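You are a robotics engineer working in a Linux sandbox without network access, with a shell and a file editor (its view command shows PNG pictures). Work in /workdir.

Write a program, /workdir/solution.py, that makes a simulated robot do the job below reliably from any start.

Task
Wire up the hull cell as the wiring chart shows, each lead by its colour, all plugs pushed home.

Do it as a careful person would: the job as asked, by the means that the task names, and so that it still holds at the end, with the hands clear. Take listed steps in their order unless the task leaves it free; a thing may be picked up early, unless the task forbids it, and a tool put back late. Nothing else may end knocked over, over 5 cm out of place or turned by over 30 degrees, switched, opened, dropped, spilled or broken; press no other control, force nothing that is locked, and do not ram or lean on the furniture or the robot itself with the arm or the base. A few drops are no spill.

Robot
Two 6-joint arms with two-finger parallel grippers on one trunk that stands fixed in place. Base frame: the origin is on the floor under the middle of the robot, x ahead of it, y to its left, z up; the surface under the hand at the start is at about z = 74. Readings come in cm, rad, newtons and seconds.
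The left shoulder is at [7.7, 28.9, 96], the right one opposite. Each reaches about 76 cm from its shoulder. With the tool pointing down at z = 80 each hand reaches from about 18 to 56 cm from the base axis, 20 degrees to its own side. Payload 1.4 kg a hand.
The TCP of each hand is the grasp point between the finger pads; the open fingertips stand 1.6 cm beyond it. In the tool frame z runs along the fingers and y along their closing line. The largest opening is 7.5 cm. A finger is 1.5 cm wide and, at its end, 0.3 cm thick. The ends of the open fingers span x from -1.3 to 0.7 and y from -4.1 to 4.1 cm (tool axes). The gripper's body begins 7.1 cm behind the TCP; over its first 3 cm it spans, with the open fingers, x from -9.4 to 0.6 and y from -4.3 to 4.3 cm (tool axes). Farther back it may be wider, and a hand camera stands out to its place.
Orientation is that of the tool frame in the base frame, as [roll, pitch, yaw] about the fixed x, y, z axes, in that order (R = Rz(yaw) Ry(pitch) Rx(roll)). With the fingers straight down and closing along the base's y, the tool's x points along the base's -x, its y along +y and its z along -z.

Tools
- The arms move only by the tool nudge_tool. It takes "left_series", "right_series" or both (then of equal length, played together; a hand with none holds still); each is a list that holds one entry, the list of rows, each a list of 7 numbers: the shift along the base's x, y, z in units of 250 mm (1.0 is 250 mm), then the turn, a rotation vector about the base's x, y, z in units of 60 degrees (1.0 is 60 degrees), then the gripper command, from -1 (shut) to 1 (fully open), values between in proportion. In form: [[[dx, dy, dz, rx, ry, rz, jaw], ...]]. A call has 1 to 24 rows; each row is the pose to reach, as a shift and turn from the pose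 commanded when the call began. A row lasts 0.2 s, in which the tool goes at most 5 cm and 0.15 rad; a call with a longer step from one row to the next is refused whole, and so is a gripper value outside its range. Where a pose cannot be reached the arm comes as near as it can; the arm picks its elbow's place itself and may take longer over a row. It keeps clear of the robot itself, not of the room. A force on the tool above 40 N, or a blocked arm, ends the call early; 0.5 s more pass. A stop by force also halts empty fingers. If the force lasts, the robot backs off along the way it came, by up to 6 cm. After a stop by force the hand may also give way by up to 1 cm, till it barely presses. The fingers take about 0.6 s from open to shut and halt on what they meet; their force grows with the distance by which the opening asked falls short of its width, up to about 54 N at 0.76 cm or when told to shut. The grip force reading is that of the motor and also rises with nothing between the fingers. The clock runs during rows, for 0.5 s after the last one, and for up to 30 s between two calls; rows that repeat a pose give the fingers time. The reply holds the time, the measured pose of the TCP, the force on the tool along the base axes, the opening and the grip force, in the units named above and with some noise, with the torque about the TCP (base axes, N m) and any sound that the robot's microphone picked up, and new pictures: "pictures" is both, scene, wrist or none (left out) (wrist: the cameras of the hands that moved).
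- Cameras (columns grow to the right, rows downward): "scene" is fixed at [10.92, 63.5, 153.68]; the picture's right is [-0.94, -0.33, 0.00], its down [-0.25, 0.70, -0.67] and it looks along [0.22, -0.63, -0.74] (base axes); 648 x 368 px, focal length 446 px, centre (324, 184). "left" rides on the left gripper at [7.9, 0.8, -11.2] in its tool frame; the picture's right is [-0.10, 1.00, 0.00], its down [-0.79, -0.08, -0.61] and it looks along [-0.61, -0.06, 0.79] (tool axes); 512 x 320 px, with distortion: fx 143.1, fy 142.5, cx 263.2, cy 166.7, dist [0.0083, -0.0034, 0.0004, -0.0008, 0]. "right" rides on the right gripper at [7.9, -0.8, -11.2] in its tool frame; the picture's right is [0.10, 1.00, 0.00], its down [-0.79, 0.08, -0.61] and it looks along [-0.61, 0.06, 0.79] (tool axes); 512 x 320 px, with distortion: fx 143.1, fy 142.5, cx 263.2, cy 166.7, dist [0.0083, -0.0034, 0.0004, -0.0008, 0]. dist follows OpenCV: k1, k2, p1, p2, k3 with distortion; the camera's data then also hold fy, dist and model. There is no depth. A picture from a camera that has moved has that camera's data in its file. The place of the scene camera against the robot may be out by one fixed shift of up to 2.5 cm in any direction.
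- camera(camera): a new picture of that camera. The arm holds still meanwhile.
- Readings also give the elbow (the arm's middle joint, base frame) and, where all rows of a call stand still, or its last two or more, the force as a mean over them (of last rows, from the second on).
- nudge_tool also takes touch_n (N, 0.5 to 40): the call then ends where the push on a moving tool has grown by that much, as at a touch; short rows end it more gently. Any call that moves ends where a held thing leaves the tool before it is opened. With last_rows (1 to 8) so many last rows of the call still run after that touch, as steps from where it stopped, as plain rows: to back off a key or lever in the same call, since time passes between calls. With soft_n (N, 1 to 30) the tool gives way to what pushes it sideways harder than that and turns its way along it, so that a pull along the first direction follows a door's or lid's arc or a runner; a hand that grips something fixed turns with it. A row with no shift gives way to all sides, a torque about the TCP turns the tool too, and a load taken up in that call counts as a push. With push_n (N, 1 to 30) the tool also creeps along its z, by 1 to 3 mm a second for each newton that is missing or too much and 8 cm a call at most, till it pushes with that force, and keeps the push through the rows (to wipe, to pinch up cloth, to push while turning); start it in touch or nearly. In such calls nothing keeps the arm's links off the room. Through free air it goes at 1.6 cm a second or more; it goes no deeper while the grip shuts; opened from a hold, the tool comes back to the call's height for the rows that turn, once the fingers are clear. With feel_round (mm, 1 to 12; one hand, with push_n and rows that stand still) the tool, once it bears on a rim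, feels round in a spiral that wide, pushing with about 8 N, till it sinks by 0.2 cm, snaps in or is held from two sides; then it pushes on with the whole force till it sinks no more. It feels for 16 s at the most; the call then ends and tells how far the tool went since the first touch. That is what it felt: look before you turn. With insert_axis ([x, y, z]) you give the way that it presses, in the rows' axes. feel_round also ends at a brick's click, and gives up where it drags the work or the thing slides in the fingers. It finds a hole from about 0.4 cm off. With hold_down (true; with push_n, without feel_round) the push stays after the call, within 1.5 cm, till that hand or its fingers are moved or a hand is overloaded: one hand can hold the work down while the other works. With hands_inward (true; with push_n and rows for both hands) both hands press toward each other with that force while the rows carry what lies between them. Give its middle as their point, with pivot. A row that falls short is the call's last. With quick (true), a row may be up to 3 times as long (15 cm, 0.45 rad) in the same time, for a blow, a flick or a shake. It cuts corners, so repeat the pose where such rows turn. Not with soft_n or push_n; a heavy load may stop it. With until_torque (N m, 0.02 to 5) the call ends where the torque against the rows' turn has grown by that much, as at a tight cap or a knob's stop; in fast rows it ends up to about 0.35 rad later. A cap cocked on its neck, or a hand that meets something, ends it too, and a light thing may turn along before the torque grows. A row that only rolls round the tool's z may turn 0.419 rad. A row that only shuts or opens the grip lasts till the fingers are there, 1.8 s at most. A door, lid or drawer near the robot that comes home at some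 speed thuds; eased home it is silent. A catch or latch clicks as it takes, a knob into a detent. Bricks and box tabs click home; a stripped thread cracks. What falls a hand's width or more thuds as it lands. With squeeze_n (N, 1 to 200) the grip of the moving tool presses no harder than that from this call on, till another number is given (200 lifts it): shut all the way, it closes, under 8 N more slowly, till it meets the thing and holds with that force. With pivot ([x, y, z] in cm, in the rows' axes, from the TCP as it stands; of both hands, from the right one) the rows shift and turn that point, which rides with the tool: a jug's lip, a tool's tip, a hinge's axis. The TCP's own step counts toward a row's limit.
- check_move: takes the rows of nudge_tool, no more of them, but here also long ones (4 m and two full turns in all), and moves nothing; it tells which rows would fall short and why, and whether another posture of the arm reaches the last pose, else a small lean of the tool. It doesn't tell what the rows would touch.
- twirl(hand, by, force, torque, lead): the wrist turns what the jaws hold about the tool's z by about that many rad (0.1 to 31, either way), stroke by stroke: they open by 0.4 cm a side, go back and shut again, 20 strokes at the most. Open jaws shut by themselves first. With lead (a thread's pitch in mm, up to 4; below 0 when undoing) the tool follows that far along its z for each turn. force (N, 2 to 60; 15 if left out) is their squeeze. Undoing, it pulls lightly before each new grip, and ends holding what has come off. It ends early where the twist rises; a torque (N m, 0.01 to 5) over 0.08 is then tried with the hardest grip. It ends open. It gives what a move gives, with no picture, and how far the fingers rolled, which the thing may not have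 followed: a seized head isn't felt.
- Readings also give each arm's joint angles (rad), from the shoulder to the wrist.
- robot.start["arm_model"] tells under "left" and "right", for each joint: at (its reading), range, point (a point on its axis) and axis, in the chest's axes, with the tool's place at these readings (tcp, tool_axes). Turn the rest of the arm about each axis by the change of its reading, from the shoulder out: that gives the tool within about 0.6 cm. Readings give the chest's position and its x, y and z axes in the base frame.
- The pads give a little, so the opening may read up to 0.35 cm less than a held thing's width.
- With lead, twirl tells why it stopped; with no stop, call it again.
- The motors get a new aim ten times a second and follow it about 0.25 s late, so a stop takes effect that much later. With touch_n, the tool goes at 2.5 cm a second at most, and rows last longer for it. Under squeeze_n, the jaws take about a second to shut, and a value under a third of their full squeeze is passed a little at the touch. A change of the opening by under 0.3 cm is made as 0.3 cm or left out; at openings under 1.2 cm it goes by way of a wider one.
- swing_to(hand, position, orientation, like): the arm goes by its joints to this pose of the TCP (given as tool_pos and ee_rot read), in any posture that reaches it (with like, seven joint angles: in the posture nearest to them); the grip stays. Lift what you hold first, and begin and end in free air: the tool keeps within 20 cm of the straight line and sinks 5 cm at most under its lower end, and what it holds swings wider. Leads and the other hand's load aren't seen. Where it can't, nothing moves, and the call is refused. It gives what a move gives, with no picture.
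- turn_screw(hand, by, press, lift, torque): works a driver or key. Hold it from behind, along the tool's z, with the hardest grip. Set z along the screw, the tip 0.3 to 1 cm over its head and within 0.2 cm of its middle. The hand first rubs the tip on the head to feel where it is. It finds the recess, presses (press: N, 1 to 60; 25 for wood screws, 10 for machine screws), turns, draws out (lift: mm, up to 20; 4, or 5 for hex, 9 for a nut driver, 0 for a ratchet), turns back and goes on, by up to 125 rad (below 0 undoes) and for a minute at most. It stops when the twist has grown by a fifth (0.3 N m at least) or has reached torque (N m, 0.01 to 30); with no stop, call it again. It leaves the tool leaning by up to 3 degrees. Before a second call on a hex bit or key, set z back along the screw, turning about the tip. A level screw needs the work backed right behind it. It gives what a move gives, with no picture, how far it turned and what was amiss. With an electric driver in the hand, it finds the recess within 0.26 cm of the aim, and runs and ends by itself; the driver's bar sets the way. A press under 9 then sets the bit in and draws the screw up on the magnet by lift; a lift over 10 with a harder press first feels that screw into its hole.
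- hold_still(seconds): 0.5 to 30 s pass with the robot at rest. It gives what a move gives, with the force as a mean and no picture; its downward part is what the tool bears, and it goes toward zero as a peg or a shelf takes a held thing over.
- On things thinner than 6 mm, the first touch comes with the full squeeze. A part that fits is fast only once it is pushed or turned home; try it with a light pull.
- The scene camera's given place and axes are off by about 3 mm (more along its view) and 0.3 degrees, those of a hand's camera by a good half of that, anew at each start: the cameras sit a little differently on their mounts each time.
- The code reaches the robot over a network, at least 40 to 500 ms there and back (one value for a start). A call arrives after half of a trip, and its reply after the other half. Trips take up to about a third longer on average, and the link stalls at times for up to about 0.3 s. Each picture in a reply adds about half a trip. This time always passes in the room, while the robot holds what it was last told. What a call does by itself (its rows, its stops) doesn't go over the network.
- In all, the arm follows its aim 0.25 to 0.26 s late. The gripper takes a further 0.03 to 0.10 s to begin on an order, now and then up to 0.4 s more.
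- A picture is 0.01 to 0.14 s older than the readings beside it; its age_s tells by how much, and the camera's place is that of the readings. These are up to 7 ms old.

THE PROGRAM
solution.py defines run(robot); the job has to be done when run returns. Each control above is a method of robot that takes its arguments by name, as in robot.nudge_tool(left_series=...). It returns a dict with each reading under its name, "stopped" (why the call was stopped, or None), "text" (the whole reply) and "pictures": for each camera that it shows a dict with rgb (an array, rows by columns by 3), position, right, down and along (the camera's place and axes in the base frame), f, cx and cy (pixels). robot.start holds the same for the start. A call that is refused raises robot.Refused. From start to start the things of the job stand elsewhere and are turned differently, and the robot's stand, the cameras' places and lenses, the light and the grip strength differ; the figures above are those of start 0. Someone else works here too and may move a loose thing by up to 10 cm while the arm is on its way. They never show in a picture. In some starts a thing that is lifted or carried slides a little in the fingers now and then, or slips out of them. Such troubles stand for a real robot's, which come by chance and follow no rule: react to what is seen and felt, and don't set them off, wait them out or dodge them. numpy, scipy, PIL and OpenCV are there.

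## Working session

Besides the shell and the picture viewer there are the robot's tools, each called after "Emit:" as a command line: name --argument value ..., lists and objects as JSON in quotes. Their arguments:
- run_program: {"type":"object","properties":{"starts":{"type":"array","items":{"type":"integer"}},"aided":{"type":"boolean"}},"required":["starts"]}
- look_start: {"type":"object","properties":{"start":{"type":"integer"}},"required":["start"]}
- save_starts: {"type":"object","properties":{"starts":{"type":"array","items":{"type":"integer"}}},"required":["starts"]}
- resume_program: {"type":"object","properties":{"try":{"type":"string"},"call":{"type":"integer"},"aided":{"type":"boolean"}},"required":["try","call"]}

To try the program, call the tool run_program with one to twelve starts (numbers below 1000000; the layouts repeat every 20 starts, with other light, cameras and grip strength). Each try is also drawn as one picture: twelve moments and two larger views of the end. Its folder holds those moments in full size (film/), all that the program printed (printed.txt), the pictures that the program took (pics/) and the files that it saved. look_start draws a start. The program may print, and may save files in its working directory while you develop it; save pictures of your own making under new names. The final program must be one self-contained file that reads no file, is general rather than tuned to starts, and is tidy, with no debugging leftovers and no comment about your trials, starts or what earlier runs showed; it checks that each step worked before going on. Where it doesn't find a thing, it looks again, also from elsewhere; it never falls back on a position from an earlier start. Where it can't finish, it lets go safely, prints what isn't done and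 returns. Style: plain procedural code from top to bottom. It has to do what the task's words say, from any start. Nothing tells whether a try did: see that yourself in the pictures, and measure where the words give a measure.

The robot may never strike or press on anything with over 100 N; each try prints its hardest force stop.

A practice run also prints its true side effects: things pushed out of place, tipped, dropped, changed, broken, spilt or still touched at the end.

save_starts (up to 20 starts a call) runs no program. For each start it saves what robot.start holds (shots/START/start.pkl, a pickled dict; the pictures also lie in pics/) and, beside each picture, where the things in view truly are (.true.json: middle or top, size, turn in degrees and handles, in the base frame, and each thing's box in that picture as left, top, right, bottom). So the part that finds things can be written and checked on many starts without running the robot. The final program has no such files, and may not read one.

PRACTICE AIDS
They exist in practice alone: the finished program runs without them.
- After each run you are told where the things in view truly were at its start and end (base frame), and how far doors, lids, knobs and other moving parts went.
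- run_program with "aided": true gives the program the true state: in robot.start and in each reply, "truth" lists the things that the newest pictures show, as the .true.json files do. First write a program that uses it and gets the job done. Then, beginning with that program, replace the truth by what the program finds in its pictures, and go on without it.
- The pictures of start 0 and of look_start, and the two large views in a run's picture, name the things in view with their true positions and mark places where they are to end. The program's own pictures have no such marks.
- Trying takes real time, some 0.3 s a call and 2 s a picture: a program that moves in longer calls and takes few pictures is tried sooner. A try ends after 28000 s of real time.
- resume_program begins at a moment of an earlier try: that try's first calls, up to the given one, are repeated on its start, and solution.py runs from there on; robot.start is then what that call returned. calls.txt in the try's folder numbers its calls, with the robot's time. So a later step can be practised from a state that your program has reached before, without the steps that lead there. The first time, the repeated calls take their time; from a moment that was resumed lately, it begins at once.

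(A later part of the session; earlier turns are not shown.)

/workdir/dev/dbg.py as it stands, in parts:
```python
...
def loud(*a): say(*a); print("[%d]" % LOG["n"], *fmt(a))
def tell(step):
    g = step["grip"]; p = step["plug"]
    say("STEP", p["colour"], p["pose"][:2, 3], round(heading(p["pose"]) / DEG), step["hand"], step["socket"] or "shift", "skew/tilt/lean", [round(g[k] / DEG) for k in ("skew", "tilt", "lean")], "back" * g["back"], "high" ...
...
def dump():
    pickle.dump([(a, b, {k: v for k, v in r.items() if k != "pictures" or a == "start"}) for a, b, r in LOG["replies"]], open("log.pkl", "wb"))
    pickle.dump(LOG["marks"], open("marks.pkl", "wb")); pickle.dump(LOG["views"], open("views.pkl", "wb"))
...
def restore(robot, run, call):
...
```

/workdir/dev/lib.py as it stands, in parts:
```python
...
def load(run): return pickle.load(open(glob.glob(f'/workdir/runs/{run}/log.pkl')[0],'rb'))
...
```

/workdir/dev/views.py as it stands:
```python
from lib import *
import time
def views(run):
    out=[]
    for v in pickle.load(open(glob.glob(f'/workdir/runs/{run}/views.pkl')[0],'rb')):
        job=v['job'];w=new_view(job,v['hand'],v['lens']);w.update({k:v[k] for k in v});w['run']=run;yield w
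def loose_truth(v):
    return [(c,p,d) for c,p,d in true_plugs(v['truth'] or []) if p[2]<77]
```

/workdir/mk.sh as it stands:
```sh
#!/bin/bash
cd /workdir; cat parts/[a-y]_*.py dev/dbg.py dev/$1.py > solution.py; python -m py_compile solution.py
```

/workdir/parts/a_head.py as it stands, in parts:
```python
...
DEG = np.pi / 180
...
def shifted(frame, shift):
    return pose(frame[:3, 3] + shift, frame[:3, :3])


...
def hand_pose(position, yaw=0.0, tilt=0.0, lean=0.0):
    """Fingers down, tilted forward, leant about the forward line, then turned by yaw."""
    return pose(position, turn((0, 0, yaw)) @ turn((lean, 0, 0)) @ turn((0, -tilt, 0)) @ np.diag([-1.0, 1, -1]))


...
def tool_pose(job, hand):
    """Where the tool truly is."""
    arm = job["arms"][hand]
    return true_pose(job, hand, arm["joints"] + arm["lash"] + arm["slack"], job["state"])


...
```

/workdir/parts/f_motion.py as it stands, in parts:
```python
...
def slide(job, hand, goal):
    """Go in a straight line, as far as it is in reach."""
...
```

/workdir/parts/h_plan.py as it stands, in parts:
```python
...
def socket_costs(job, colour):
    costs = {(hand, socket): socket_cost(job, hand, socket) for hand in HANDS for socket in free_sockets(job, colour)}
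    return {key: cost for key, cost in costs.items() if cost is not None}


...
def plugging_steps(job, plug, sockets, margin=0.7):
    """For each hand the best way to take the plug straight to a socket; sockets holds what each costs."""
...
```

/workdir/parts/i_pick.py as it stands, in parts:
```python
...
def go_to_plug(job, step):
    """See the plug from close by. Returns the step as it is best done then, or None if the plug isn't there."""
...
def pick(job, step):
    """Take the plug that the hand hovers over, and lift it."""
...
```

```bash
cd /workdir && cat parts/b_shapes.py parts/e_plugs.py dev/dbg.py dev/k.sh dev/n.sh dev/ed.py
```

```text
# ---------------------------------------------------------------- shapes

def circle(x, radius, count=16):
    angles = np.arange(count) * 2 * np.pi / count
    return np.c_[np.full(count, x), radius * np.cos(angles), radius * np.sin(angles)]


def plug_shape():
    """The corners of a plug's two convex parts: the body with its rounded edges, and the sleeve."""
    signs = np.array(list(itertools.product((-1, 1), repeat=3)))
    body = np.vstack([signs * (np.array([BODY, HALF, HALF]) - 0.15 * (1 - row)) for row in np.eye(3)])
    return [body, np.vstack([circle(-BODY, 0.5), circle(-BODY - SLEEVE, 0.28)])]


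def finger_shape(gap):
    """The corners of the convex parts of the fingers in the tool frame: both tips, then both roots."""
    tip = [(0.7, 0.0, 1.6), (0.7, 0.25, 1.6), (-1.3, 0.1, 1.6), (0.45, 0.85, -0.75), (-3.2, 0.2, -0.75)]
    root = [(0.45, 0.85, -0.75), (-3.2, 0.2, -0.75), (0.45, 2.8, -5.0), (0.7, 2.6, -7.0), (-9.4, 0.2, -4.8)]
    return [(np.array(part) + (0, gap / 2, 0)) * (1, side, 1) for part in (tip, root) for side in (1, -1)]

# ---------------------------------------------------------------- finding the plugs

def device_boxes(job):
    return [(device_pose(job["state"], device), (0, -width / 2, 0), (depth, width / 2, height))
            for device, (depth, width, height) in DEVICES.items() if device in job["found"]]


def free_sockets(job, colour):
    return [socket for socket in CHART[colour] if socket not in job["plugged"]]


def in_sight(job, view, spots, limit):
    """Which spots the picture shows, from no farther than limit."""
    eye, free = view["camera"][:3, 3], np.ones(view["lens"]["rgb"].shape[:2], np.float32)
    for polygon in view["covers"]:
        cv2.fillConvexPoly(free, polygon.round().astype(np.int32), 0)
    distance = np.linalg.norm(spots - eye, axis=-1)
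    seen = (sample(cv2.erode(free, np.ones((7, 7))), pixels_of(view, spots)) > 0.9) & (distance < limit)
    seen &= (spots - eye) @ view["camera"][:3, 2] > 0.35 * distance
    for box in device_boxes(job) + [SLAB]:
        seen &= ~box_hides(eye, spots, box)
    return seen


def is_on_table(job, spots):
    return (spots[..., :2] > np.subtract(job["edges"], 2)).all(-1)


def cord_behind(view, colour, frame):
    """How clearly a cord of the colour leads away from the sleeve, from 0 to 1."""
    bends = np.stack(np.meshgrid(np.linspace(-0.6, 0.6, 9), *[np.linspace(-0.6, 0.6, 7)] * 2), -1).reshape(-1, 3)
    angles = np.cumsum(bends[:, [0, 1, 1, 2, 2]], 1)
    along = np.stack([-np.cos(angles), np.sin(angles), 0 * angles], -1)
    line = 0.8 * np.cumsum(along, 1) - (BODY + SLEEVE, 0, 0.3)
    across = np.cross((0, 0, 0.9), along)
    level = view["level"][colour]
    middle, left, right = (sample(level, pixels_of(view, carry(frame, line + side * across)), np.nan) for side in (0, 1, -1))
    ridge = (middle - np.maximum(left, right)) / max(0.7 * sample(level, pixels_of(view, frame[None, :3, 3]))[0], 0.1)
    ridge = np.minimum(ridge, 2 * sample(view["tone"][colour], pixels_of(view, carry(frame, line))))
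    return np.nan_to_num(np.clip(ridge, -0.3, 1), nan=0.35).mean(1).max()


def match_plug(view, colour, spot, yaws):
    """The score and pose of the plug lying near spot that best matches the picture."""
    eye, tone, matches = view["camera"][:3, 3], view["tone"][colour], []
    scale = view["lens"]["f"] / ((spot - eye) @ view["camera"][:3, 2])
    shifts = np.array(list(itertools.product(np.arange(-0.6, 0.61, 0.2), repeat=2))) * scale
    body = np.array(list(itertools.product((-1.2, -0.4, 0.4, 1.2), (-0.45, 0.45), (-0.45, 0.45))))
    neck = np.array([(-BODY - 0.4, 0, 0), (-BODY - 0.8, 0, 0), (-BODY - SLEEVE, 0, 0)])
    for yaw in yaws:
        frame = flat_pose(*spot, yaw)
        points, normals = rim(outlines(view, frame, plug_shape()))
        around = (points + normals * max(0.3 * scale, 1.5))[::len(points) // 30 + 1]
        around = around[outside(view["covers"], around) > 2]
        if len(around) > 8:
            inside, sleeve = (sample(tone, pixels_of(view, carry(frame, part)) + shifts[:, None]).mean(1)
                              for part in (body, neck))
            score = 0.8 * inside + 0.2 * sleeve - sample(tone, around + shifts[:, None]).mean(1)
            ray = rays_of(view, [pixels_of(view, spot) + shifts[score.argmax()]])[0]
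            matches.append((score.max(), flat_pose(*(eye + ray * (spot[2] - eye[2]) / ray[2]), yaw)))
    matches = sorted(matches, key=lambda match: -match[0])[:8]
    return max([(score + 0.3 * cord_behind(view, colour, frame), frame) for score, frame in matches],
               key=lambda match: match[0], default=(-1, None))


def fit_plug(view, colour, frame, prior, covers, reaches=(2.5, 1.5, 1.5)):
    """Refine a plug's pose; prior is the covariance of its shifts and turns, about its own axes."""
    def moved(numbers):
        return frame @ pose(numbers[:3], turn(numbers[3:]))

    fit = fit_outline(view, colour, lambda numbers: outlines(view, moved(numbers), plug_shape()),
                      np.zeros(6), prior, covers, reaches)
    if fit is None:
        return None
    points = rim(outlines(view, moved(fit[0]), plug_shape()))[0]
    points = points[((points > 3) & (points + 4 < view["bright"].shape[::-1])).all(1)]
    return {"colour": colour, "pose": moved(fit[0]), "doubt": fit[1], "view": view,
            "range": np.linalg.norm(frame[:3, 3] - view["camera"][:3, 3]),
            "share": fit[2] / max((outside(covers, points) > 2.5).sum(), 12)}


def best_start(view, colour, frame, shifts, covers):
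    """The plug's pose after whichever of the shifts, in its own axes, lays its outline best round the colour."""
    def score(start):
        points, normals = rim(outlines(view, start, plug_shape()))
        free = outside(covers, points + 2 * normals) > 1
        inner, outer = (sample(view["tone"][colour], (points + step * normals)[free]) for step in (-1.5, 2))
        return (inner - outer).sum() / max(free.sum(), 12)

    return max((frame @ pose(shift) for shift in shifts), key=score)


def plugs_in(view, colour, spots, seen):
    """The plugs of a colour that lie at any of the seen spots, which form a grid over the table."""
    tone = sample(view["tone"][colour], pixels_of(view, spots))
    heap = cv2.GaussianBlur(tone, (0, 0), 2.4)
    peak = heap - cv2.GaussianBlur(tone, (0, 0), 8)
    seen = seen & (heap > 0.55) & (peak > 0.25) & (peak >= ndimage.maximum_filter(peak, 13))
    plugs = []
    for spot in spots[seen][np.argsort(-peak[seen])][:8]:
        score, frame = match_plug(view, colour, spot, np.arange(0, 360, 15) * DEG)
        plug = None
        if score > 0.65:
            plug = fit_plug(view, colour, frame, doubt(0.6, 0.6, 0.2, 0.05, 0.06, 0.2), view["covers"])
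        note("plug", colour, spot, score, plug and plug["share"], plug and cord_behind(view, colour, plug["pose"]), plug and plug["pose"][:3, 3], plug and heading(plug["pose"]) / DEG, plug and plug["range"])
        if plug and plug["share"] > (0.5 if plug["range"] < CLOSE else 0.65):
            if plug["share"] > 0.9 or cord_behind(view, colour, plug["pose"]) > 0.25:
                if all(distance_between(plug["pose"], other["pose"]) > 1.2 for other in plugs):
                    plugs.append(plug)
    return plugs


def table_spots(height):
    return np.stack(np.meshgrid(np.arange(13, 66, 0.25), np.arange(-60, 65, 0.25), TABLE + height, indexing="ij"), -1)[:, :, 0]


def cords_in(job, view, colour):
    """The straight stretches of the colour's cord that the view shows, each as if a plug lay there."""
    spots = table_spots(CORD)
    tone = sample(view["tone"][colour], pixels_of(view, spots))
    ridge = cv2.GaussianBlur(tone, (0, 0), 1) - cv2.GaussianBlur(tone, (0, 0), 4)
    seen = in_sight(job, view, spots, 30) & is_on_table(job, spots - (3, 3, 0))
    for box in device_boxes(job):
        seen &= box_distance(spots, box) > 1.5
    lines = np.stack(np.meshgrid(np.linspace(-2, 2, 11), (0, 0.8, -0.8), 0), -1)[:, :, 0]
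    yaws, stretches = np.arange(0, 180, 6) * DEG, []
    lines = np.array([carry(flat_pose(0, 0, 0, yaw), lines) for yaw in yaws])
    seen &= (ridge > 0.12) & (ridge >= np.minimum(*(ndimage.maximum_filter1d(ridge, 5, axis) for axis in (0, 1))))
    for spot in spots[seen][np.argsort(-ridge[seen])]:
        if any(np.linalg.norm(spot - stretch["pose"][:3, 3]) < 1.5 for stretch in stretches):
            continue
        tones = sample(view["tone"][colour], pixels_of(view, spot + lines))
        scores = np.percentile(tones[:, 0], 25, axis=-1) - tones[:, 1:].mean(-1).max(1)
        if scores.max() > (0.6 if colour == "black" else 0.3):
            frame = flat_pose(*spot[:2], TABLE + HALF, yaws[cv2.blur(scores, (1, 3)).argmax()])
            stretches.append({"colour": colour, "pose": frame, "view": view})
    return stretches


def note_plugs(job, view):
    """Bring the list of loose plugs up to date, and return those that the view shows."""
    view, spots = without_shadows(view), table_spots(HALF)
    job["views"].append(view)
    seen = in_sight(job, view, spots, 34) & is_on_table(job, spots)
    found = [plug for colour in CHART if free_sockets(job, colour) for plug in plugs_in(view, colour, spots, seen)
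             if plug["range"] < CLOSE or sum(is_same(plug, decoy) for decoy in job["decoys"]) < 2]
    for lead in job["leads"].values():
        lead["chance"] = lead["chance"] * (1 - 0.8 * in_sight(job, view, GROUND, 30))
    job["loose"] = [old for old in job["loose"] if not any(is_same(old, plug) for plug in found)]
    for old in job["loose"]:
        if in_sight(job, view, old["pose"][None, :3, 3], CLOSE)[0]:
            forget(job, old)
    job["loose"] = found + job["loose"]
    return found


def is_same(plug, other):
    return plug["colour"] == other["colour"] and distance_between(plug["pose"], other["pose"]) < 4


def ground_near(spot):
    return 1 / (1 + ((GROUND - spot)[:, :2] ** 2).sum(1) / 7 ** 2) ** 2


def expect_plug(job, colour, spot):
    """Note that a plug is to be looked for near spot."""
    job["leads"][colour]["chance"] = ground_near(spot)


def forget(job, plug):
    job["loose"] = [other for other in job["loose"] if other is not plug]
    expect_plug(job, plug["colour"], plug["pose"][:3, 3])


# ---------------------------------------------------------------- debugging
import pickle, time, traceback, sys, copy
np.set_printoptions(precision=2, suppress=True, linewidth=220)
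LOG = {"f": None, "n": 0, "replies": [], "job": None, "marks": [], "views": [], "limit": 1500}
def fmt(a): return [("%.2f" % x if isinstance(x, (float, np.floating)) else x) for x in a]
def note(*a):
    if LOG["f"] is None: LOG["f"] = open("notes.txt", "w")
    print("[%d]" % LOG["n"], *fmt(a), file=LOG["f"], flush=True)
def say(*a): note("*", *a)
def loud(*a): say(*a); print("[%d]" % LOG["n"], *fmt(a))
def tell(step):
    g = step["grip"]; p = step["plug"]
    say("STEP", p["colour"], p["pose"][:2, 3], round(heading(p["pose"]) / DEG), step["hand"], step["socket"] or "shift", "skew/tilt/lean", [round(g[k] / DEG) for k in ("skew", "tilt", "lean")], "back" * g["back"], "high" * (g["high"] > 0), "clutter", clutter(p, g), "cost", step["cost"], "share", p["share"], "r", round(p["range"]))
def slim(job):
    j = copy.deepcopy({k: v for k, v in job.items() if k not in ("robot", "reply", "loose", "decoys", "misses", "view", "views")})
    for k in ("loose", "decoys"): j[k] = [dict(p, view=p["view"]["n"]) for p in job[k]]
    j["misses"] = [dict(m, plug=dict(m["plug"], view=None)) for m in job["misses"]]
    return j
def mark(job, name):
    LOG["marks"].append((LOG["n"], name, slim(job))); note("mark", name, "cpu", round(time.process_time()))
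    if name == "step" and job["reply"]["time"] > LOG["limit"] and len(job["plugged"]) < 8: raise TimeUp()
class TimeUp(Exception): pass
def seen(job, view):
    view["n"] = LOG["n"]
    LOG["views"].append(dict({k: v for k, v in view.items() if k not in ("tone", "level", "bright", "green")}, job=slim(job), truth=LOG["replies"][-1][2].get("truth")))
class Spy:
    def __init__(self, robot): self.r = robot; self.start = robot.start; self.Refused = robot.Refused; LOG["replies"].append(("start", {}, dict(robot.start)))
    def __getattr__(self, name):
        def call(**kw):
            r = getattr(self.r, name)(**kw); LOG["n"] += 1
            LOG["replies"].append((name, kw, dict(r)))
            if name == "nudge_tool":
                h = "left" if "left_series" in kw else "right"
                note("   ", h[0], len(kw[h + "_series"][0]), "t", r["time"], r[h + "_tool_pos"], "F", r[h + "_ft_force"], "gap", r[h + "_finger_gap"], r[h + "_grip_force"], r["stopped"] or "", r.get("heard") or "")
            return r
        return call
def dump():
    pickle.dump([(a, b, {k: v for k, v in r.items() if k != "pictures" or a == "start"}) for a, b, r in LOG["replies"]], open("log.pkl", "wb"))
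    pickle.dump(LOG["marks"], open("marks.pkl", "wb")); pickle.dump(LOG["views"], open("views.pkl", "wb"))
def revive(job, v):
    w = new_view(job, v["hand"], v["lens"]); w.update({k: v[k] for k in v if k not in ("job",)}); return w
def restore(robot, run, call):
    import glob
    d = glob.glob(f"/workdir/runs/{run}")[0]
    job = [m[2] for m in pickle.load(open(d + "/marks.pkl", "rb")) if m[0] == call][-1]
    LOG["views"] = [v for v in pickle.load(open(d + "/views.pkl", "rb")) if v["n"] <= call]; V = {v["n"]: v for v in LOG["views"]}
    for p in job["loose"]: p["view"] = without_shadows(revive(job, V[p["view"]]))
    for p in job["decoys"]: p["view"] = {"n": 0}
    job["view"] = revive(job, LOG["views"][-1]); job["robot"] = Spy(robot); LOG["n"] = call; job.setdefault("sounds", []); job.setdefault("wedged", set()); job["views"] = []; job.setdefault("edges", [13, -55]); [l.setdefault("tugs", 0) for l in job["leads"].values()]; [a["held"].setdefault("tail", 0) for a in job["arms"].values() if a["held"]]
    if "left_tool_pos" in robot.start: take_in(job, robot.start)
    return job
def brief(job):
    L = open("notes.txt").read().split("\n")
    loud("plugged", len(job["plugged"]), "steps", sum("gripped" in l for l in L), "cpu", round(time.process_time()), [l.split("TROUBLE ")[1][:28] for l in L if "TROUBLE" in l][:8])
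#!/bin/bash
# k.sh RUN [from to] : key events
awk -v a=${2:-0} -v b=${3:-9999} '{n=substr($1,2)+0; if(n>=a&&n<=b)print}' /workdir/runs/$1/notes.txt | grep -E '\] \* (STEP|TUG|cord gripped|edges|moved|TROUBLE|search|snap|NO snap|checked|stock)|thud|pop|look_from' | sed -E 's/ +/ /g; s/skew.tilt.lean //; s/ clutter 0.00//; s/\* //; s/ t [0-9.]+//' | cut -c1-120
#!/bin/bash
# n.sh RUN from to
awk -v a=$2 -v b=$3 '{n=substr($1,2)+0; if(n>=a&&n<=b)print}' /workdir/runs/$1/notes.txt | grep -v -E "absorb|\] plug |\] search|\] mark|${4:-\] lag}" | sed -E 's/ +/ /g; s/ t [0-9.]+//; s/stopped in row/STOP/' | cut -c1-${5:-125}
def sub(f,a,b):
    import glob
    f=glob.glob('/workdir/parts/'+f+'*')[0];s=open(f).read();assert s.count(a)==1,(f,a,s.count(a));open(f,'w').write(s.replace(a,b))
```

```bash
cd /workdir && ls runs | tail -20; cat dev/t30.py; cat dev/m1.py; cat dev/t23.py | head -30; ls shots | head -30; cat shots/17/pics/*scene*.true.json | python -c "
import json,sys
for t in json.load(sys.stdin): print(str(t)[:260])" | head -40
```

```text
032_start18
032_start19
032_start3
032_start5
032_start8
033_start3
034_start3
035_start0
035_start1
035_start12
035_start14
035_start17
035_start19
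035_start2
035_start4
035_start6
035_start7
035_start8
035_start9
036_start0
from views import *
last=None
for v in views(sys.argv[1]):
    t=[p[:2].round(0).tolist() for c,p,d in loose_truth(v) if c==sys.argv[2]]
    if t!=last and t:print(v['n'],t);last=t
from views import *
# m1.py RUN[:from:to] ... top-down mosaics
ims=[]
S=4
X,Y=np.meshgrid(np.arange(75,0,-1/S),np.arange(75,-65,-1/S),indexing='ij');G=np.stack([X,Y,X*0+TABLE],-1)
for arg in sys.argv[1:]:
    run,*r=arg.split(':');a,b=map(int,r) if r else (0,75)
    best=np.full(X.shape,1e9);im=np.zeros(X.shape+(3,),np.uint8)
    for v in views(run):
        if not a<=v['n']<=b:continue
        ok=in_sight(v['job'],dict(v,covers=hand_covers(v)),G,60);d=np.linalg.norm(G-v['camera'][:3,3],axis=-1)
        p=pixels_of(v,G).astype(np.float32);c=cv2.remap(v['lens']['rgb'][...,::-1].copy(),p[...,0],p[...,1],cv2.INTER_LINEAR)
        m=ok&(d<best);im[m]=c[m];best[m]=d[m]
    for x in range(10,70,10):cv2.line(im,(0,(75-x)*S),(8,(75-x)*S),(0,255,0));cv2.putText(im,str(x),(10,(75-x)*S+4),0,.35,(0,255,0))
    for y in range(-60,71,10):cv2.line(im,((75-y)*S,0),((75-y)*S,8),(0,255,0));cv2.putText(im,str(y),((75-y)*S-8,20),0,.35,(0,255,0))
    cv2.putText(im,arg,(40,40),0,.5,(255,0,255));ims.append(im)
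sheet(ims,2)
from t17 import *
for st in range(20):
    job,plugs=truth_job(st);s=''
    for c in CHART:
        P=[p['pose'][:3,3] for p in plugs if p['colour']==c]
        if len(P)<2:continue
        line=P[0]+(P[1]-P[0])*np.linspace(0,1,60)[:,None]
        for d,b in zip(DEVICES,device_boxes(job)):
            b=(b[0],np.array(b[1])-(0,0,10),b[2]);m=box_distance(line,b)
            if m.min()<2.5:s+=' %s/%s %.1f (%d)'%(c,d[:4],m.min(),(m<0.3).sum()*.8)
    print(st,s)
0
1
10
11
12
13
14
15
16
17
18
19
2
3
4
5
6
7
8
9
time_s
things
```

```bash
cd /workdir/dev && python m1.py 035_start0:0:90 035_start2:0:90 035_start17:0:90 032_start3:0:90 && for r in 0 2 17; do echo == $r; ./k.sh 035_start$r | head -60 | tail -45 | cut -c1-105; done | head -140
```

```text
== 0
[146] STEP blue [ 35.15 -12.41] -58 left HEATER [0, 46, 0] clutter 0.06 cost 0.29 share 0.95 r 29
[151] STEP blue [ 35.04 -12.7 ] -56 left HEATER [0, 46, 0] cost 0.00 share 0.93 r 21
[171] snap True
[174] search ['yellow'] True
[176] STEP yellow [22.54 23.04] 92 right ANODE [0, 46, 0] cost 0.00 share 0.96 r 23
[181] STEP yellow [22.21 23.3 ] 91 right ANODE [0, 46, 0] clutter 1 cost 5.00 share 0.94 r 19
[195] moved hull cell 0.70 [-0.09 -0.04 -0.03]
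[212] snap True
[215] search ['yellow'] True
[217] STEP yellow [ 22.26 -26.05] -85 left OUT [-12, 46, 0] clutter 0.35 cost 2.00 share 0.90 r 28
[222] STEP yellow [ 22.4 -25.99] -84 left OUT [-12, 46, 0] clutter 0.16 cost 1.02 share 0.96 r 19
[230] TROUBLE stopped in row 5 (left hand): the held thing left the tool; the commanded pose is now the m
[232] search ['yellow'] True
[236] STEP yellow [ 21.87 -27.58] -96 left OUT [-25, 46, 0] cost 2.00 share 1.02 r 22
[241] STEP yellow [ 22.48 -26.96] -96 left OUT [-25, 46, 0] clutter 0.16 cost 2.82 share 0.93 r 17
[248] l 3 [23.12, -26.16, 76.82] F [-1.7, 5.4, 1.9] gap 1.28 54.80 thud, thud
[253] moved ammeter 0.70 [-0.16 0.11 0.02]
[272] snap True
[277] TUG red [17.55 27.37 74.73] 0 None
[279] TUG red [17.55 27.37 74.73] 0 None
[281] TUG red [17.55 27.37 74.73] 0 None
[284] TUG red [17.55 27.37 74.73] 0 None
[286] TUG red [17.55 27.37 74.73] 0 None
[288] TUG red [17.55 27.37 74.73] 0 None
[288] STEP red [ 20.15 -27.96] -89 right shift [40, -30, 0] high clutter 0.30 cost 9.65 share 0.90 r 18
[292] search ['red'] True
[295] search ['red'] True
[298] search ['red'] True
[300] search ['red'] True
[302] search ['red'] True
[304] search ['red'] True
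[306] search ['red'] True
[309] search ['red'] True
[311] search ['red'] False
[313] search ['red'] False
[315] search ['red'] False
[317] search ['red'] False
[321] TUG red [51.28 54.83 74.7 ] 1 ('left', array([41.5 , 52.75]), np.float64(4.571779092152914))
[324] TROUBLE the cord isn't where it was
[324] search ['red'] False
[326] search ['red'] False
[330] TUG red [51.28 54.83 74.7 ] 1 ('left', array([41.5 , 52.75]), np.float64(6.071779092152914))
[333] TROUBLE the cord isn't where it was
[333] search ['red'] False
[336] search ['red'] False
== 2
[126] STEP black [28.06 30.93] 95 left MINUS [-12, 46, 0] cost 0.23 share 0.99 r 20
[150] snap True
[153] search ['black'] True
[156] STEP black [ 33.42 -18.45] -62 left CATHODE [0, 46, 0] cost 0.00 share 0.97 r 24
[161] STEP black [ 33.42 -18.61] -63 left CATHODE [0, 46, 0] cost 0.00 share 0.97 r 19
[184] snap True
[187] STEP yellow [24.07 24.99] 83 right ANODE [0, 46, 0] cost 0.00 share 1.00 r 18
[193] STEP yellow [24.05 25.22] 83 right ANODE [0, 46, 0] clutter 1 cost 5.00 share 0.89 r 19
[206] moved hull cell 0.70 [-0.02 -0.01 -0.04]
[221] snap True
[224] search ['yellow'] True
[226] search ['yellow'] True
[230] TUG yellow [ 18.74 -23.33 74.65] 46 ('left', array([ 20.75, -10.25]), np.float64(5.159768968611737)
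[234] TROUBLE the cord isn't where it was
[237] TUG yellow [ 18.77 -23.22 74.64] 55 ('right', array([ 20.75, -10.25]), np.float64(5.123742935686798
[245] cord gripped 0.19 [32.82 0.76] [25.36 -9.73]
[253] search ['yellow'] True
[255] STEP yellow [21.43 -8.36] -111 left OUT [0, 46, 0] cost 1.07 share 0.95 r 23
[260] STEP yellow [21.28 -8.46] -112 left OUT [0, 46, 0] cost 1.07 share 0.91 r 20
[273] moved ammeter 0.70 [-0.04 0.05 0.01]
[293] snap True
[299] TUG red [ 16.61 -23.27 74.66] 12 ('left', array([18.25, -2. ]), np.float64(10.612015480515783))
[306] cord gripped 0.00 [36.09 1.29] [ 21.52 -14.72]
[313] search ['red'] True
[316] search ['red'] True
[322] TUG red [ 16.98 -22.53 74.77] 41 ('left', array([19.25, 1. ]), np.float64(10.380462674674149))
[330] cord gripped 0.00 [33.09 7.29] [ 20.68 -13.18]
[337] search ['red'] True
[342] TUG red [ 16.88 -22.74 74.65] 25 None
[345] TUG red [ 16.88 -22.74 74.65] 46 ('left', array([19.25, 0.75]), np.float64(10.368103968623082))
[354] cord gripped 0.00 [33.09 7.29] [ 20.68 -13.15]
[361] search ['red'] True
[364] STEP red [22.88 32.35] 79 right PLUS [12, 46, 0] cost 5.06 share 0.85 r 33
[370] STEP red [22.76 33.23] 78 right PLUS [12, 46, 0] clutter 1 cost 5.23 share 0.94 r 18
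[393] snap True
[396] search ['red'] True
[400] TUG red [ 16.4 -24.95 74.67] 9 ('left', array([20. , 1.25]), np.float64(9.190967755082372))
[407] cord gripped 0.24 [26.86 6.9 ] [ 18.26 -17.84]
[414] search ['red'] True
[419] TUG red [ 17.05 -21.24 74.61] 21 ('left', array([20.75, 5. ]), np.float64(9.242719038124031))
[426] cord gripped 0.22 [26.8 12.78] [ 19.2 -12.22]
[433] search ['red'] True
[438] TUG red [ 15.95 -13.62 74.67] 17 ('left', array([20.5, 12. ]), np.float64(9.048700381182321))
[444] cord gripped 0.22 [26.8 18.78] [18.36 -5.22]
[451] search ['red'] True
== 17
[136] STEP black [28.31 37.33] 93 left MINUS [0, 46, 0] cost 0.00 share 0.98 r 21
[143] TROUBLE there is no clear way
[149] STEP black [28.04 37.8 ] 92 left MINUS [0, 46, 0] cost 1.50 share 0.98 r 20
[151] STEP black [28.27 37.33] 91 left MINUS [0, 46, 0] cost 1.50 share 0.98 r 20
[158] TROUBLE there is no clear way
[164] STEP black [27.89 37.74] 93 left CATHODE [0, 46, 0] cost 2.50 share 0.98 r 20
[166] STEP black [28.09 37.43] 93 left CATHODE [0, 46, 0] cost 2.50 share 1.01 r 20
[192] snap True
[195] search ['black'] True
[197] STEP black [ 33.49 -17.52] -30 left MINUS [-12, 46, 0] cost 3.23 share 0.96 r 27
[200] STEP black [ 33.53 -17.67] -30 left MINUS [-12, 46, 0] cost 3.23 share 0.97 r 19
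[222] snap True
[225] STEP yellow [23.84 26.93] 84 right ANODE [25, 46, 0] clutter 0.41 cost 3.07 share 0.87 r 23
[230] STEP yellow [23.87 27. ] 67 right ANODE [25, 46, 0] clutter 1 cost 6.00 share 0.58 r 17
[252] snap True
[255] search ['yellow'] True
[257] search ['yellow'] True
[259] STEP yellow [ 19.33 -23.48] -76 right shift [0, -15, -15] clutter 0.01 cost 6.44 share 0.88 r 26
[261] STEP yellow [ 18.95 -23.4 ] -76 right shift [0, -30, -15] clutter 0.01 cost 5.82 share 0.96 r 22
[274] STEP yellow [ 23.68 -21.74] -63 left OUT [-25, 46, 0] cost 2.78 share 1.02 r 24
[279] STEP yellow [ 23.38 -22.43] -63 left OUT [-25, 46, 0] cost 2.78 share 0.96 r 20
[305] snap True
[311] TUG red [ 16.44 -19.85 74.75] 7 ('left', array([18.75, 3.75]), np.float64(11.27846777547773))
[319] cord gripped 0.00 [32.91 8.21] [ 20.02 -11.36]
[326] search ['red'] True
[330] TUG red [ 17.27 -19.32 74.67] 43 ('left', array([18.25, 1. ]), np.float64(10.281891368372364))
[337] cord gripped 0.00 [33.09 8.79] [21.56 -8.62]
[344] search ['red'] True
[347] search ['red'] True
[353] TUG red [ 17.06 -19.39 74.67] 34 ('left', array([19., 4.]), np.float64(10.324982907834727))
[359] cord gripped 0.00 [33.15 11.76] [21.03 -8.78]
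[366] search ['red'] True
[368] search ['red'] True
[371] STEP red [24.07 36.3 ] 82 left PLUS [0, 46, 0] cost 4.40 share 0.95 r 25
[374] STEP red [24.43 35.89] 83 left PLUS [0, 46, 0] clutter 0.20 cost 1.01 share 0.95 r 20
[399] snap True
[402] search ['red'] True
[407] TUG red [ 17.07 -22.89 74.65] 4 ('left', array([18.75, 3.5 ]), np.float64(12.19069627500334))
[415] cord gripped 0.00 [26.78 14.3 ] [ 19.42 -11. ]
[422] search ['red'] True
[427] TUG red [ 17.1 -23.23 74.73] 12 ('left', array([20.75, 5. ]), np.float64(9.86340185115951))
[434] cord gripped 0.24 [23.97 8.48] [ 17.83 -19.24]
[441] search ['red'] True
[447] TUG red [ 16.37 -21.11 74.65] 10 ('left', array([21.5 , 9.75]), np.float64(11.29001603490954))
[454] cord gripped 0.28 [23.97 14.48] [ 17.33 -16.16]
```

View /workdir/tmp/a.png

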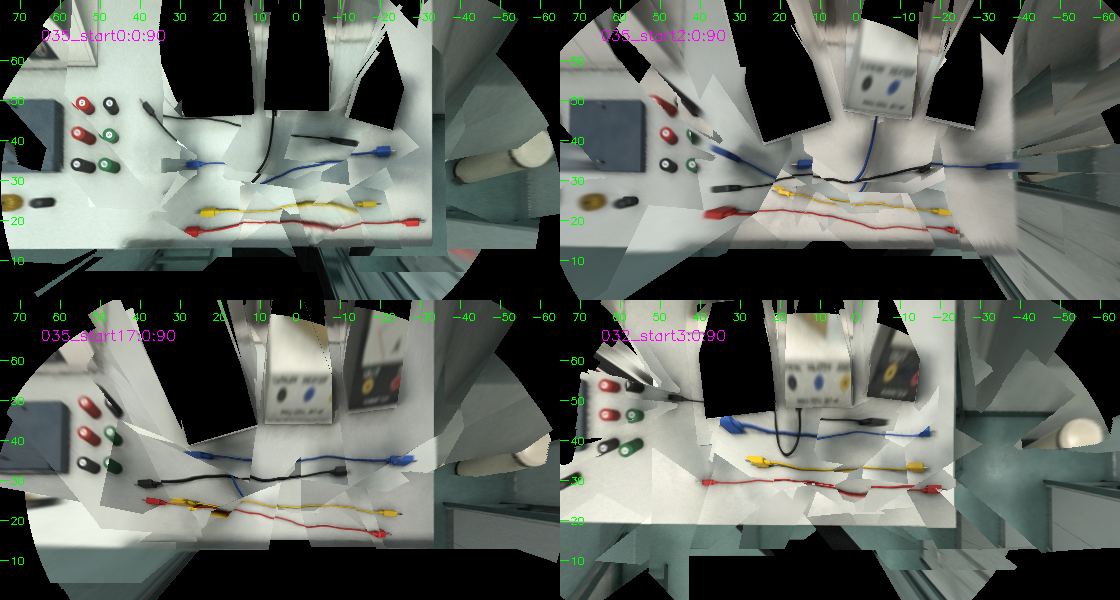

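```bash
cd /workdir/runs && for d in 0[23]*; do [ -f $d/notes.txt ] && awk -v d=$d '/\* STEP/{s=$0} /\* gripped/{if (s ~ /, -?(30|40)\] /) {sub(/skew.tilt.lean/,"",s); sub(/clutter.*/,"",s); g=$0; sub(/.*gripped/,"",g); print d, s, g}}' $d/notes.txt; done | sed -E 's/ +/ /g' | cut -c1-130 | tail -30; cd ../dev; for r in 0 2 17; do python t30.py 035_start$r red | head -3; done; python - <<'E'
import pickle,numpy as np
s=pickle.load(open('/workdir/shots/0/start.pkl','rb'))
print(np.round(s['arm_model']['left']['range'],2).tolist())
E
```

```text
032_start17 [348] * STEP red [ 16.96 -20.17] -58 right shift [0, -30, -40] [-0.57 -0.43 -1.13] 0.00 40.10
3 [[19.0, 27.0], [20.0, -28.0]]
181 [[19.0, 27.0]]
217 [[19.0, 27.0], [20.0, -28.0]]
3 [[24.0, 32.0], [18.0, -23.0]]
56 [[24.0, 32.0]]
79 [[24.0, 32.0], [18.0, -23.0]]
3 [[25.0, 36.0], [18.0, -19.0]]
386 [[18.0, -23.0]]
389 [[38.0, 13.0], [18.0, -23.0]]
[[-2.58, 3.02], [-1.54, 2.06], [0.0, 0.0], [0.03, 3.05], [-1.54, 1.54], [0.03, 3.11], [-2.06, 2.06]]
```

```bash
cd /workdir && grep -n "mark" runs/035_start17/notes.txt | sed -n 1,40p | awk '{printf "%s %s; ", $1,$3}'; echo; grep -n "mark" runs/035_start2/notes.txt | sed -n 1,40p | awk '{printf "%s %s; ", $1,$3}'; echo; cat dev/views.py; cat dev/x10.py; ./dev/n.sh 035_start17 136 160
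```

```text
122:[39] step; 144:[48] picked; 157:[54] step; 167:[56] step; 196:[69] picked; 248:[91] step; 257:[93] step; 284:[106] picked; 337:[134] step; 358:[143] picked; 371:[149] step; 392:[158] picked; 405:[164] step; 426:[173] picked; 472:[195] step; 478:[197] step; 503:[208] picked; 541:[225] step; 564:[237] picked; 604:[255] step; 610:[257] step; 617:[259] step; 636:[268] picked; 648:[274] step; 672:[287] picked; 711:[308] step; 740:[326] step; 746:[328] step; 770:[344] step; 776:[347] step; 782:[350] step; 806:[366] step; 811:[368] step; 817:[371] step; 836:[381] picked; 878:[402] step; 886:[405] step; 916:[422] step; 924:[425] step; 953:[441] step; 
130:[42] step; 151:[52] picked; 197:[73] step; 207:[76] step; 213:[79] step; 221:[82] step; 247:[93] picked; 284:[109] step; 305:[118] picked; 316:[124] step; 339:[133] picked; 382:[153] step; 393:[156] step; 419:[169] picked; 457:[187] step; 484:[201] picked; 534:[224] step; 539:[226] step; 545:[228] step; 559:[234] step; 590:[253] step; 596:[255] step; 623:[268] picked; 683:[296] step; 708:[313] step; 714:[316] step; 723:[320] step; 753:[337] step; 761:[340] step; 796:[361] step; 804:[364] step; 825:[378] picked; 862:[396] step; 867:[398] step; 895:[414] step; 903:[417] step; 932:[433] step; 938:[435] step; 965:[451] step; 971:[453] step; 
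from lib import *
import time
def views(run):
    out=[]
    for v in pickle.load(open(glob.glob(f'/workdir/runs/{run}/views.pkl')[0],'rb')):
        job=v['job'];w=new_view(job,v['hand'],v['lens']);w.update({k:v[k] for k in v});w['run']=run;yield w
def loose_truth(v):
    return [(c,p,d) for c,p,d in true_plugs(v['truth'] or []) if p[2]<77]

def run(robot):
    def shot(tag):
        r = robot.camera(camera="left"); cv2.imwrite(f"s_{tag}.png", r["pictures"]["left"]["rgb"][::-1, ::-1, ::-1])
        print(tag, r.get("heard"), [(t["name"], np.round(t["centre"], 1).tolist()) for t in r["truth"] if t["name"] in ("red plug", "yellow plug", "red lead")])
    shot("a")
    r = robot.nudge_tool(left_series=[[[0, 0, 0, 0, 0, 0, -1]] * 3]); print(r.get("heard"), r["left_finger_gap"], r["time"])
    shot("b")
    r = robot.camera(camera="scene"); cv2.imwrite("s_c.png", r["pictures"]["scene"]["rgb"][..., ::-1])
    print([(t["name"], np.round(t["centre"], 1).tolist()) for t in r["truth"] if t["name"] in ("red plug", "yellow plug", "red lead")])
[136] * STEP black [28.31 37.33] 93 left MINUS skew/tilt/lean [0, 46, 0] clutter 0.00 cost 0.00 share 0.98 r 21
[137] l 7 [28.92, 35.69, 80.57] F [-3.3, 2.6, 1.2] gap 3.00 0.10 
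[138] l 3 [29.02, 35.67, 77.73] F [0.5, -1.2, 3.0] gap 3.00 0.10 
[139] close (np.float64(0.8923076923076924), array([0.05, 0.12, 0.33]), array([28.18, 37.4 , 74.94]))
[140] l 15 [29.07, 35.77, 78.0] F [0.4, -1.2, 0.2] gap 3.00 0.10 
[140] settle left [0. 0.07 0.01] [-1.04 -0.83 -0.52 0.28 -0.43 -1.83]
[141] l 19 [29.23, 35.73, 75.96] F [2.4, -0.8, 3.0] gap 3.00 0.10 
[142] l 3 [28.84, 35.78, 75.9] F [-1.5, 0.0, 2.4] gap 1.30 52.10 
[142] * gripped [-0.16 0.1 0.03] 1.30 52.10
[143] l 5 [28.62, 35.72, 83.14] F [-1.1, 0.9, -2.5] gap 1.30 51.70 
[143] * TROUBLE there is no clear way
[144] l 3 [28.74, 35.71, 80.8] F [0.3, 0.8, 2.8] gap 1.30 52.50 
[145] l 3 [28.72, 35.75, 77.62] F [0.5, -0.4, 2.5] gap 1.30 51.80 
[146] l 19 [28.95, 35.64, 76.07] F [-0.8, 1.3, 0.2] gap 1.30 52.00 
[147] l 3 [28.96, 35.68, 76.08] F [1.2, -0.8, -1.0] gap 3.20 0.10 
[148] l 6 [28.7, 35.73, 85.03] F [-0.4, 0.0, -2.1] gap 3.20 0.20 
[149] * STEP black [28.04 37.8 ] 92 left MINUS skew/tilt/lean [0, 46, 0] clutter 0.00 cost 1.50 share 0.98 r 20
[150] l 7 [28.29, 39.06, 83.49] F [-1.8, -2.8, -0.2] gap 2.90 0.00 
[151] * STEP black [28.27 37.33] 91 left MINUS skew/tilt/lean [0, 46, 0] clutter 0.00 cost 1.50 share 0.98 r 20
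[152] l 7 [28.75, 35.71, 80.6] F [-3.2, 3.6, 1.1] gap 2.90 0.10 
[153] l 3 [28.99, 35.68, 77.77] F [0.6, 0.5, 1.5] gap 2.90 0.10 
[154] close (np.float64(0.8939393939393939), array([0.04, 0.21, 0.39]), array([28.07, 37.39, 74.93]))
[155] l 15 [28.82, 35.79, 77.95] F [0.8, -0.9, -1.3] gap 2.90 0.00 
[155] settle left [0.07 0.02 0.03] [ 0.56 0.83 -2.68 2.6 0.35 1.48]
[156] l 19 [28.78, 35.71, 75.93] F [-0.9, -0.6, 3.2] gap 2.92 0.30 
[157] l 3 [28.82, 35.7, 75.93] F [-0.5, 0.3, 1.4] gap 1.30 52.00 
[157] * gripped [0.17 0.01 0.04] 1.30 52.00
[158] l 5 [28.57, 35.8, 83.18] F [-2.5, -0.8, -3.5] gap 1.30 51.40 
[158] * TROUBLE there is no clear way
[159] l 3 [28.68, 35.72, 80.82] F [0.5, -0.3, 1.3] gap 1.30 52.10 
[160] l 3 [28.7, 35.71, 77.69] F [0.6, 0.1, 2.2] gap 1.30 52.30 
```

```bash
cd /workdir && cat > dev/x11.py <<'E'

def reds(job, tag):
    r = job["robot"].camera(camera="scene"); cv2.imwrite(f"s_{tag}.png", r["pictures"]["scene"]["rgb"][..., ::-1])
    print(tag, tool_pose(job, "left")[:3, 3].round(), [(np.round(t["centre"], 1).tolist(), t.get("turn_deg", t.get("turn"))) for t in r["truth"] if t["name"] == "red plug"], job["sounds"][-2:])

def run(robot):
    job = restore(robot, "035_start17", 308)
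    try:
        reds(job, "0")
        plug = max([p for p in job["loose"] if p["colour"] == "red"], key=lambda p: p["pose"][1, 3])
        step = dict([s for s in plugging_steps(job, plug, socket_costs(job, "red")) if s["hand"] == "left"][0], sockets=socket_costs(job, "red"))
        step = go_to_plug(job, step); tell(step); pick(job, step)
        arm = job["arms"]["left"]; start = tool_pose(job, "left")
        for k, goal in enumerate([hand_pose((32, 25, 100), 40 * DEG, 55 * DEG), hand_pose((38, 0, 116), -10 * DEG, 70 * DEG), hand_pose((40, -10, 122), -25 * DEG, 80 * DEG), hand_pose((40, -12, 128), -25 * DEG, 90 * DEG),
                                  hand_pose((34, 18, 108), 30 * DEG, 60 * DEG), shifted(start, (8, 0, 0))]):
            slide(job, "left", goal); reds(job, str(k + 1))
    except Exception: loud(traceback.format_exc()[-600:])
    finally: dump()
E
./mk.sh x11
```

```text
(no output)
```

Emit:
resume_program --try "035_start17" --call 308 --aided true

```text
start 17: the program ran to its end; ended at 713 s after 23 calls; force stops 0; side effects: hc red lead a is still touched; picture: runs/037_start17/film.png
truly, at the start (base frame, cm): red lead middle [21.5, 8.4, 74.3]; red plug middle [25.0, 35.9, 74.7], turned 56.0 degrees; red plug middle [17.8, -19.0, 74.7], turned 90.0 degrees; yellow lead middle [24.1, -2.0, 74.3]; yellow plug middle [25.8, 17.6, 74.7], turned 118.0 degrees; yellow plug middle [22.6, -21.7, 74.7], turned 95.0 degrees; black lead middle [30.8, 14.1, 74.3]; black plug middle [29.2, 37.7, 74.7], turned 75.0 degrees; black plug middle [32.3, -9.6, 74.7], turned 87.0 degrees; blue lead middle [35.6, -0.1, 74.3]; blue plug middle [36.5, 23.6, 74.7], turned 92.0 degrees; blue plug middle [34.8, -23.7, 74.7],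 turned 90.0 degrees; rectifier middle [49.1, 21.9, 79.1], turned -74.0 degrees; ammeter middle [53.3, -16.6, 80.4], turned -82.0 degrees; hull cell middle [50.5, 1.0, 81.1], turned -90.0 degrees; green specimen middle [33.5, 46.0, 75.2], turned 58.0 degrees
truly, at the end (base frame, cm): red lead middle [29.5, 13.1, 78.1]; red plug middle [32.2, 36.2, 81.9], turned 117.0 degrees; red plug middle [30.1, -9.9, 75.0], turned 152.0 degrees; yellow lead middle [34.3, -10.1, 76.0]; yellow plug middle [43.2, -4.5, 78.2], turned 79.0 degrees; yellow plug middle [46.1, -14.6, 78.2], turned 114.0 degrees; black lead middle [29.0, 14.4, 76.9]; black plug middle [43.2, 6.5, 78.2], turned -35.0 degrees; black plug middle [38.7, 24.6, 78.2], turned 40.0 degrees; blue lead middle [29.7, 8.8, 75.9]; blue plug middle [40.2, 19.3, 78.2], turned 102.0 degrees; blue plug middle [43.2, 1.0, 78.2], turned 92.0 degrees; green specimen middle [33.5, 46.0, 75.2], turned 58.0 degrees; green specimen middle [40.5, 46.0, 75.2], turned -53.0 degrees; black specimen middle [47.5, 46.0, 75.2], turned 21.0 degrees; red specimen middle [40.5, 52.0, 75.2], turned 95.0 degrees
0 [ 41. -15.  84.] [([25.0, 35.9, 74.7], None), ([17.7, -19.0, 74.7], None)] ['snap']
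1 [ 32.  25. 100.] [([33.6, 26.5, 99.2], None), ([17.8, -16.0, 74.7], None)] ['snap']
2 [ 38.  -0. 115.] [([40.1, 0.1, 115.4], None), ([18.1, -16.1, 74.7], None)] ['snap']
3 [ 40. -10. 122.] [([42.0, -10.5, 121.8], None), ([18.3, -16.4, 75.4], None)] ['snap']
4 [ 40. -12. 127.] [([41.9, -12.3, 127.9], None), ([30.6, -11.6, 76.1], None)] ['snap']
5 [ 34.  18. 108.] [([35.9, 19.4, 107.8], None), ([30.2, -10.1, 74.9], None)] ['snap']
6 [31. 34. 83.] [([32.2, 36.2, 81.9], None), ([30.1, -9.9, 75.0], None)] ['snap']
```

View /workdir/runs/037_start17/s_3.png

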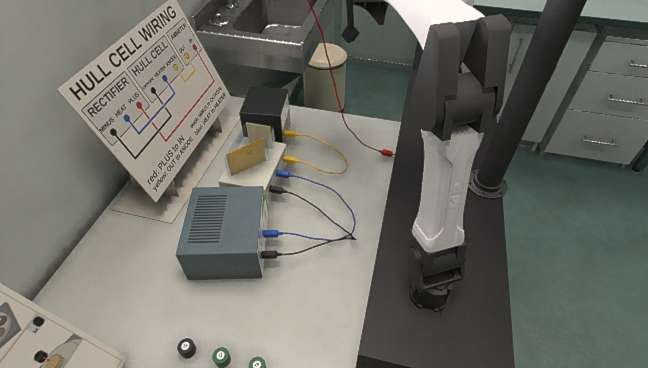

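View /workdir/runs/037_start17/s_6.png

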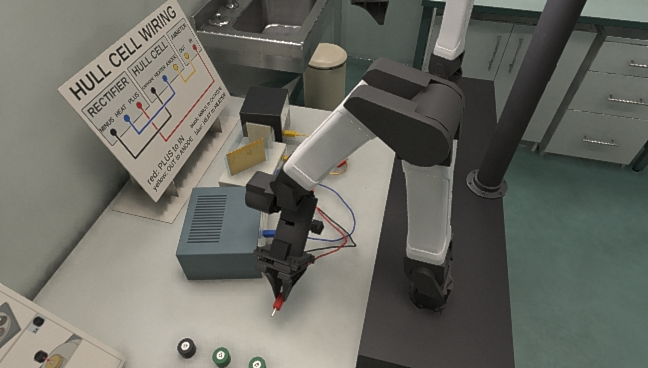

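```bash
cd /workdir/runs && for d in 02[5-9]* 03*; do [ -f $d/notes.txt ] && awk -v d=$d '/\* STEP/{s=$0} /\* gripped/{ match(s,/lean \[[^]]*\]/); l=substr(s,RSTART+6,RLENGTH-7); split(l,a,", "); print (s ~ /shift/ ? "shift":"firm"), (a[3]<0?-a[3]:a[3]), sprintf("%.1f",$(NF-1))}' $d/notes.txt; done | sort | uniq -c | awk '{printf "%s %s gap %s: %s; ", $2,$3,$4,$1}'; echo; grep -E '\* (STEP|gripped|held|NO snap|snap)' 035_start9/notes.txt | sed -E 's/ +/ /g; s/skew.tilt.lean //; s/clutter.*//' | awk '/gripped/{print s, $(NF-1)} /STEP/{s=$0}' | cut -c1-100
```

```text
firm 0 gap 0.6: 1; firm 0 gap 1.2: 3; firm 0 gap 1.3: 200; firm 0 gap 1.4: 1; firm 0 gap 1.8: 6; firm 15 gap 1.2: 1; firm 15 gap 1.3: 22; firm 15 gap 1.5: 1; shift 0 gap 1.3: 58; shift 0 gap 1.8: 4; shift 15 gap 1.3: 3; shift 15 gap 1.4: 1; shift 40 gap 0.0: 1; 
[56] * STEP yellow [34.95 2.6 ] 94 left shift [0, 0, 0] back  1.29
[72] * STEP blue [49.92 13.28] 91 left HEAT [-25, 46, 0]  1.29
[106] * STEP blue [ 48.8 -26.11] -64 right HEATER [0, 46, 0]  1.33
[138] * STEP black [ 43.91 -28.89] -89 right CATHODE [0, 46, 0]  1.33
[173] * STEP black [45.59 22.2 ] 50 left MINUS [0, 46, 0]  1.29
[202] * STEP yellow [29.84 12.44] 94 right ANODE [12, 46, 0]  1.29
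[240] * STEP yellow [ 37.13 -38.42] -68 right OUT [0, 46, 0]  1.33
[267] * STEP red [ 28.7 -26.56] -96 right IN [25, 46, 0]  1.29
[299] * STEP red [33.72 16.61] 91 right PLUS [0, 46, 0]  1.33
[381] * STEP blue [38.1 -4.35] 26 left HEAT [-12, 46, 0]  1.79
[397] * STEP blue [37.93 -4.48] 10 left HEAT [0, 46, 0]  1.83
[413] * STEP blue [37.96 -4.77] 10 right HEAT [0, 46, 0]  1.83
[428] * STEP blue [37.88 -4.62] 10 left HEAT [12, 46, 0]  1.83
[443] * STEP blue [37.77 -4.71] 13 right HEAT [-12, 46, 0]  1.83
[456] * STEP blue [37.64 -4.44] 4 right HEAT [12, 46, 0]  1.83
[473] * STEP blue [37.6 -4.22] 11 left shift [0, 0, 0]  1.83
[491] * STEP blue [37.47 -4.46] 10 right shift [0, 0, 0]  1.83
[508] * STEP blue [37.79 -4.29] 10 left shift [0, 0, 0] high  1.83
[522] * STEP blue [37.6 -4.41] 10 left HEAT [-25, 46, 0]  1.29
```

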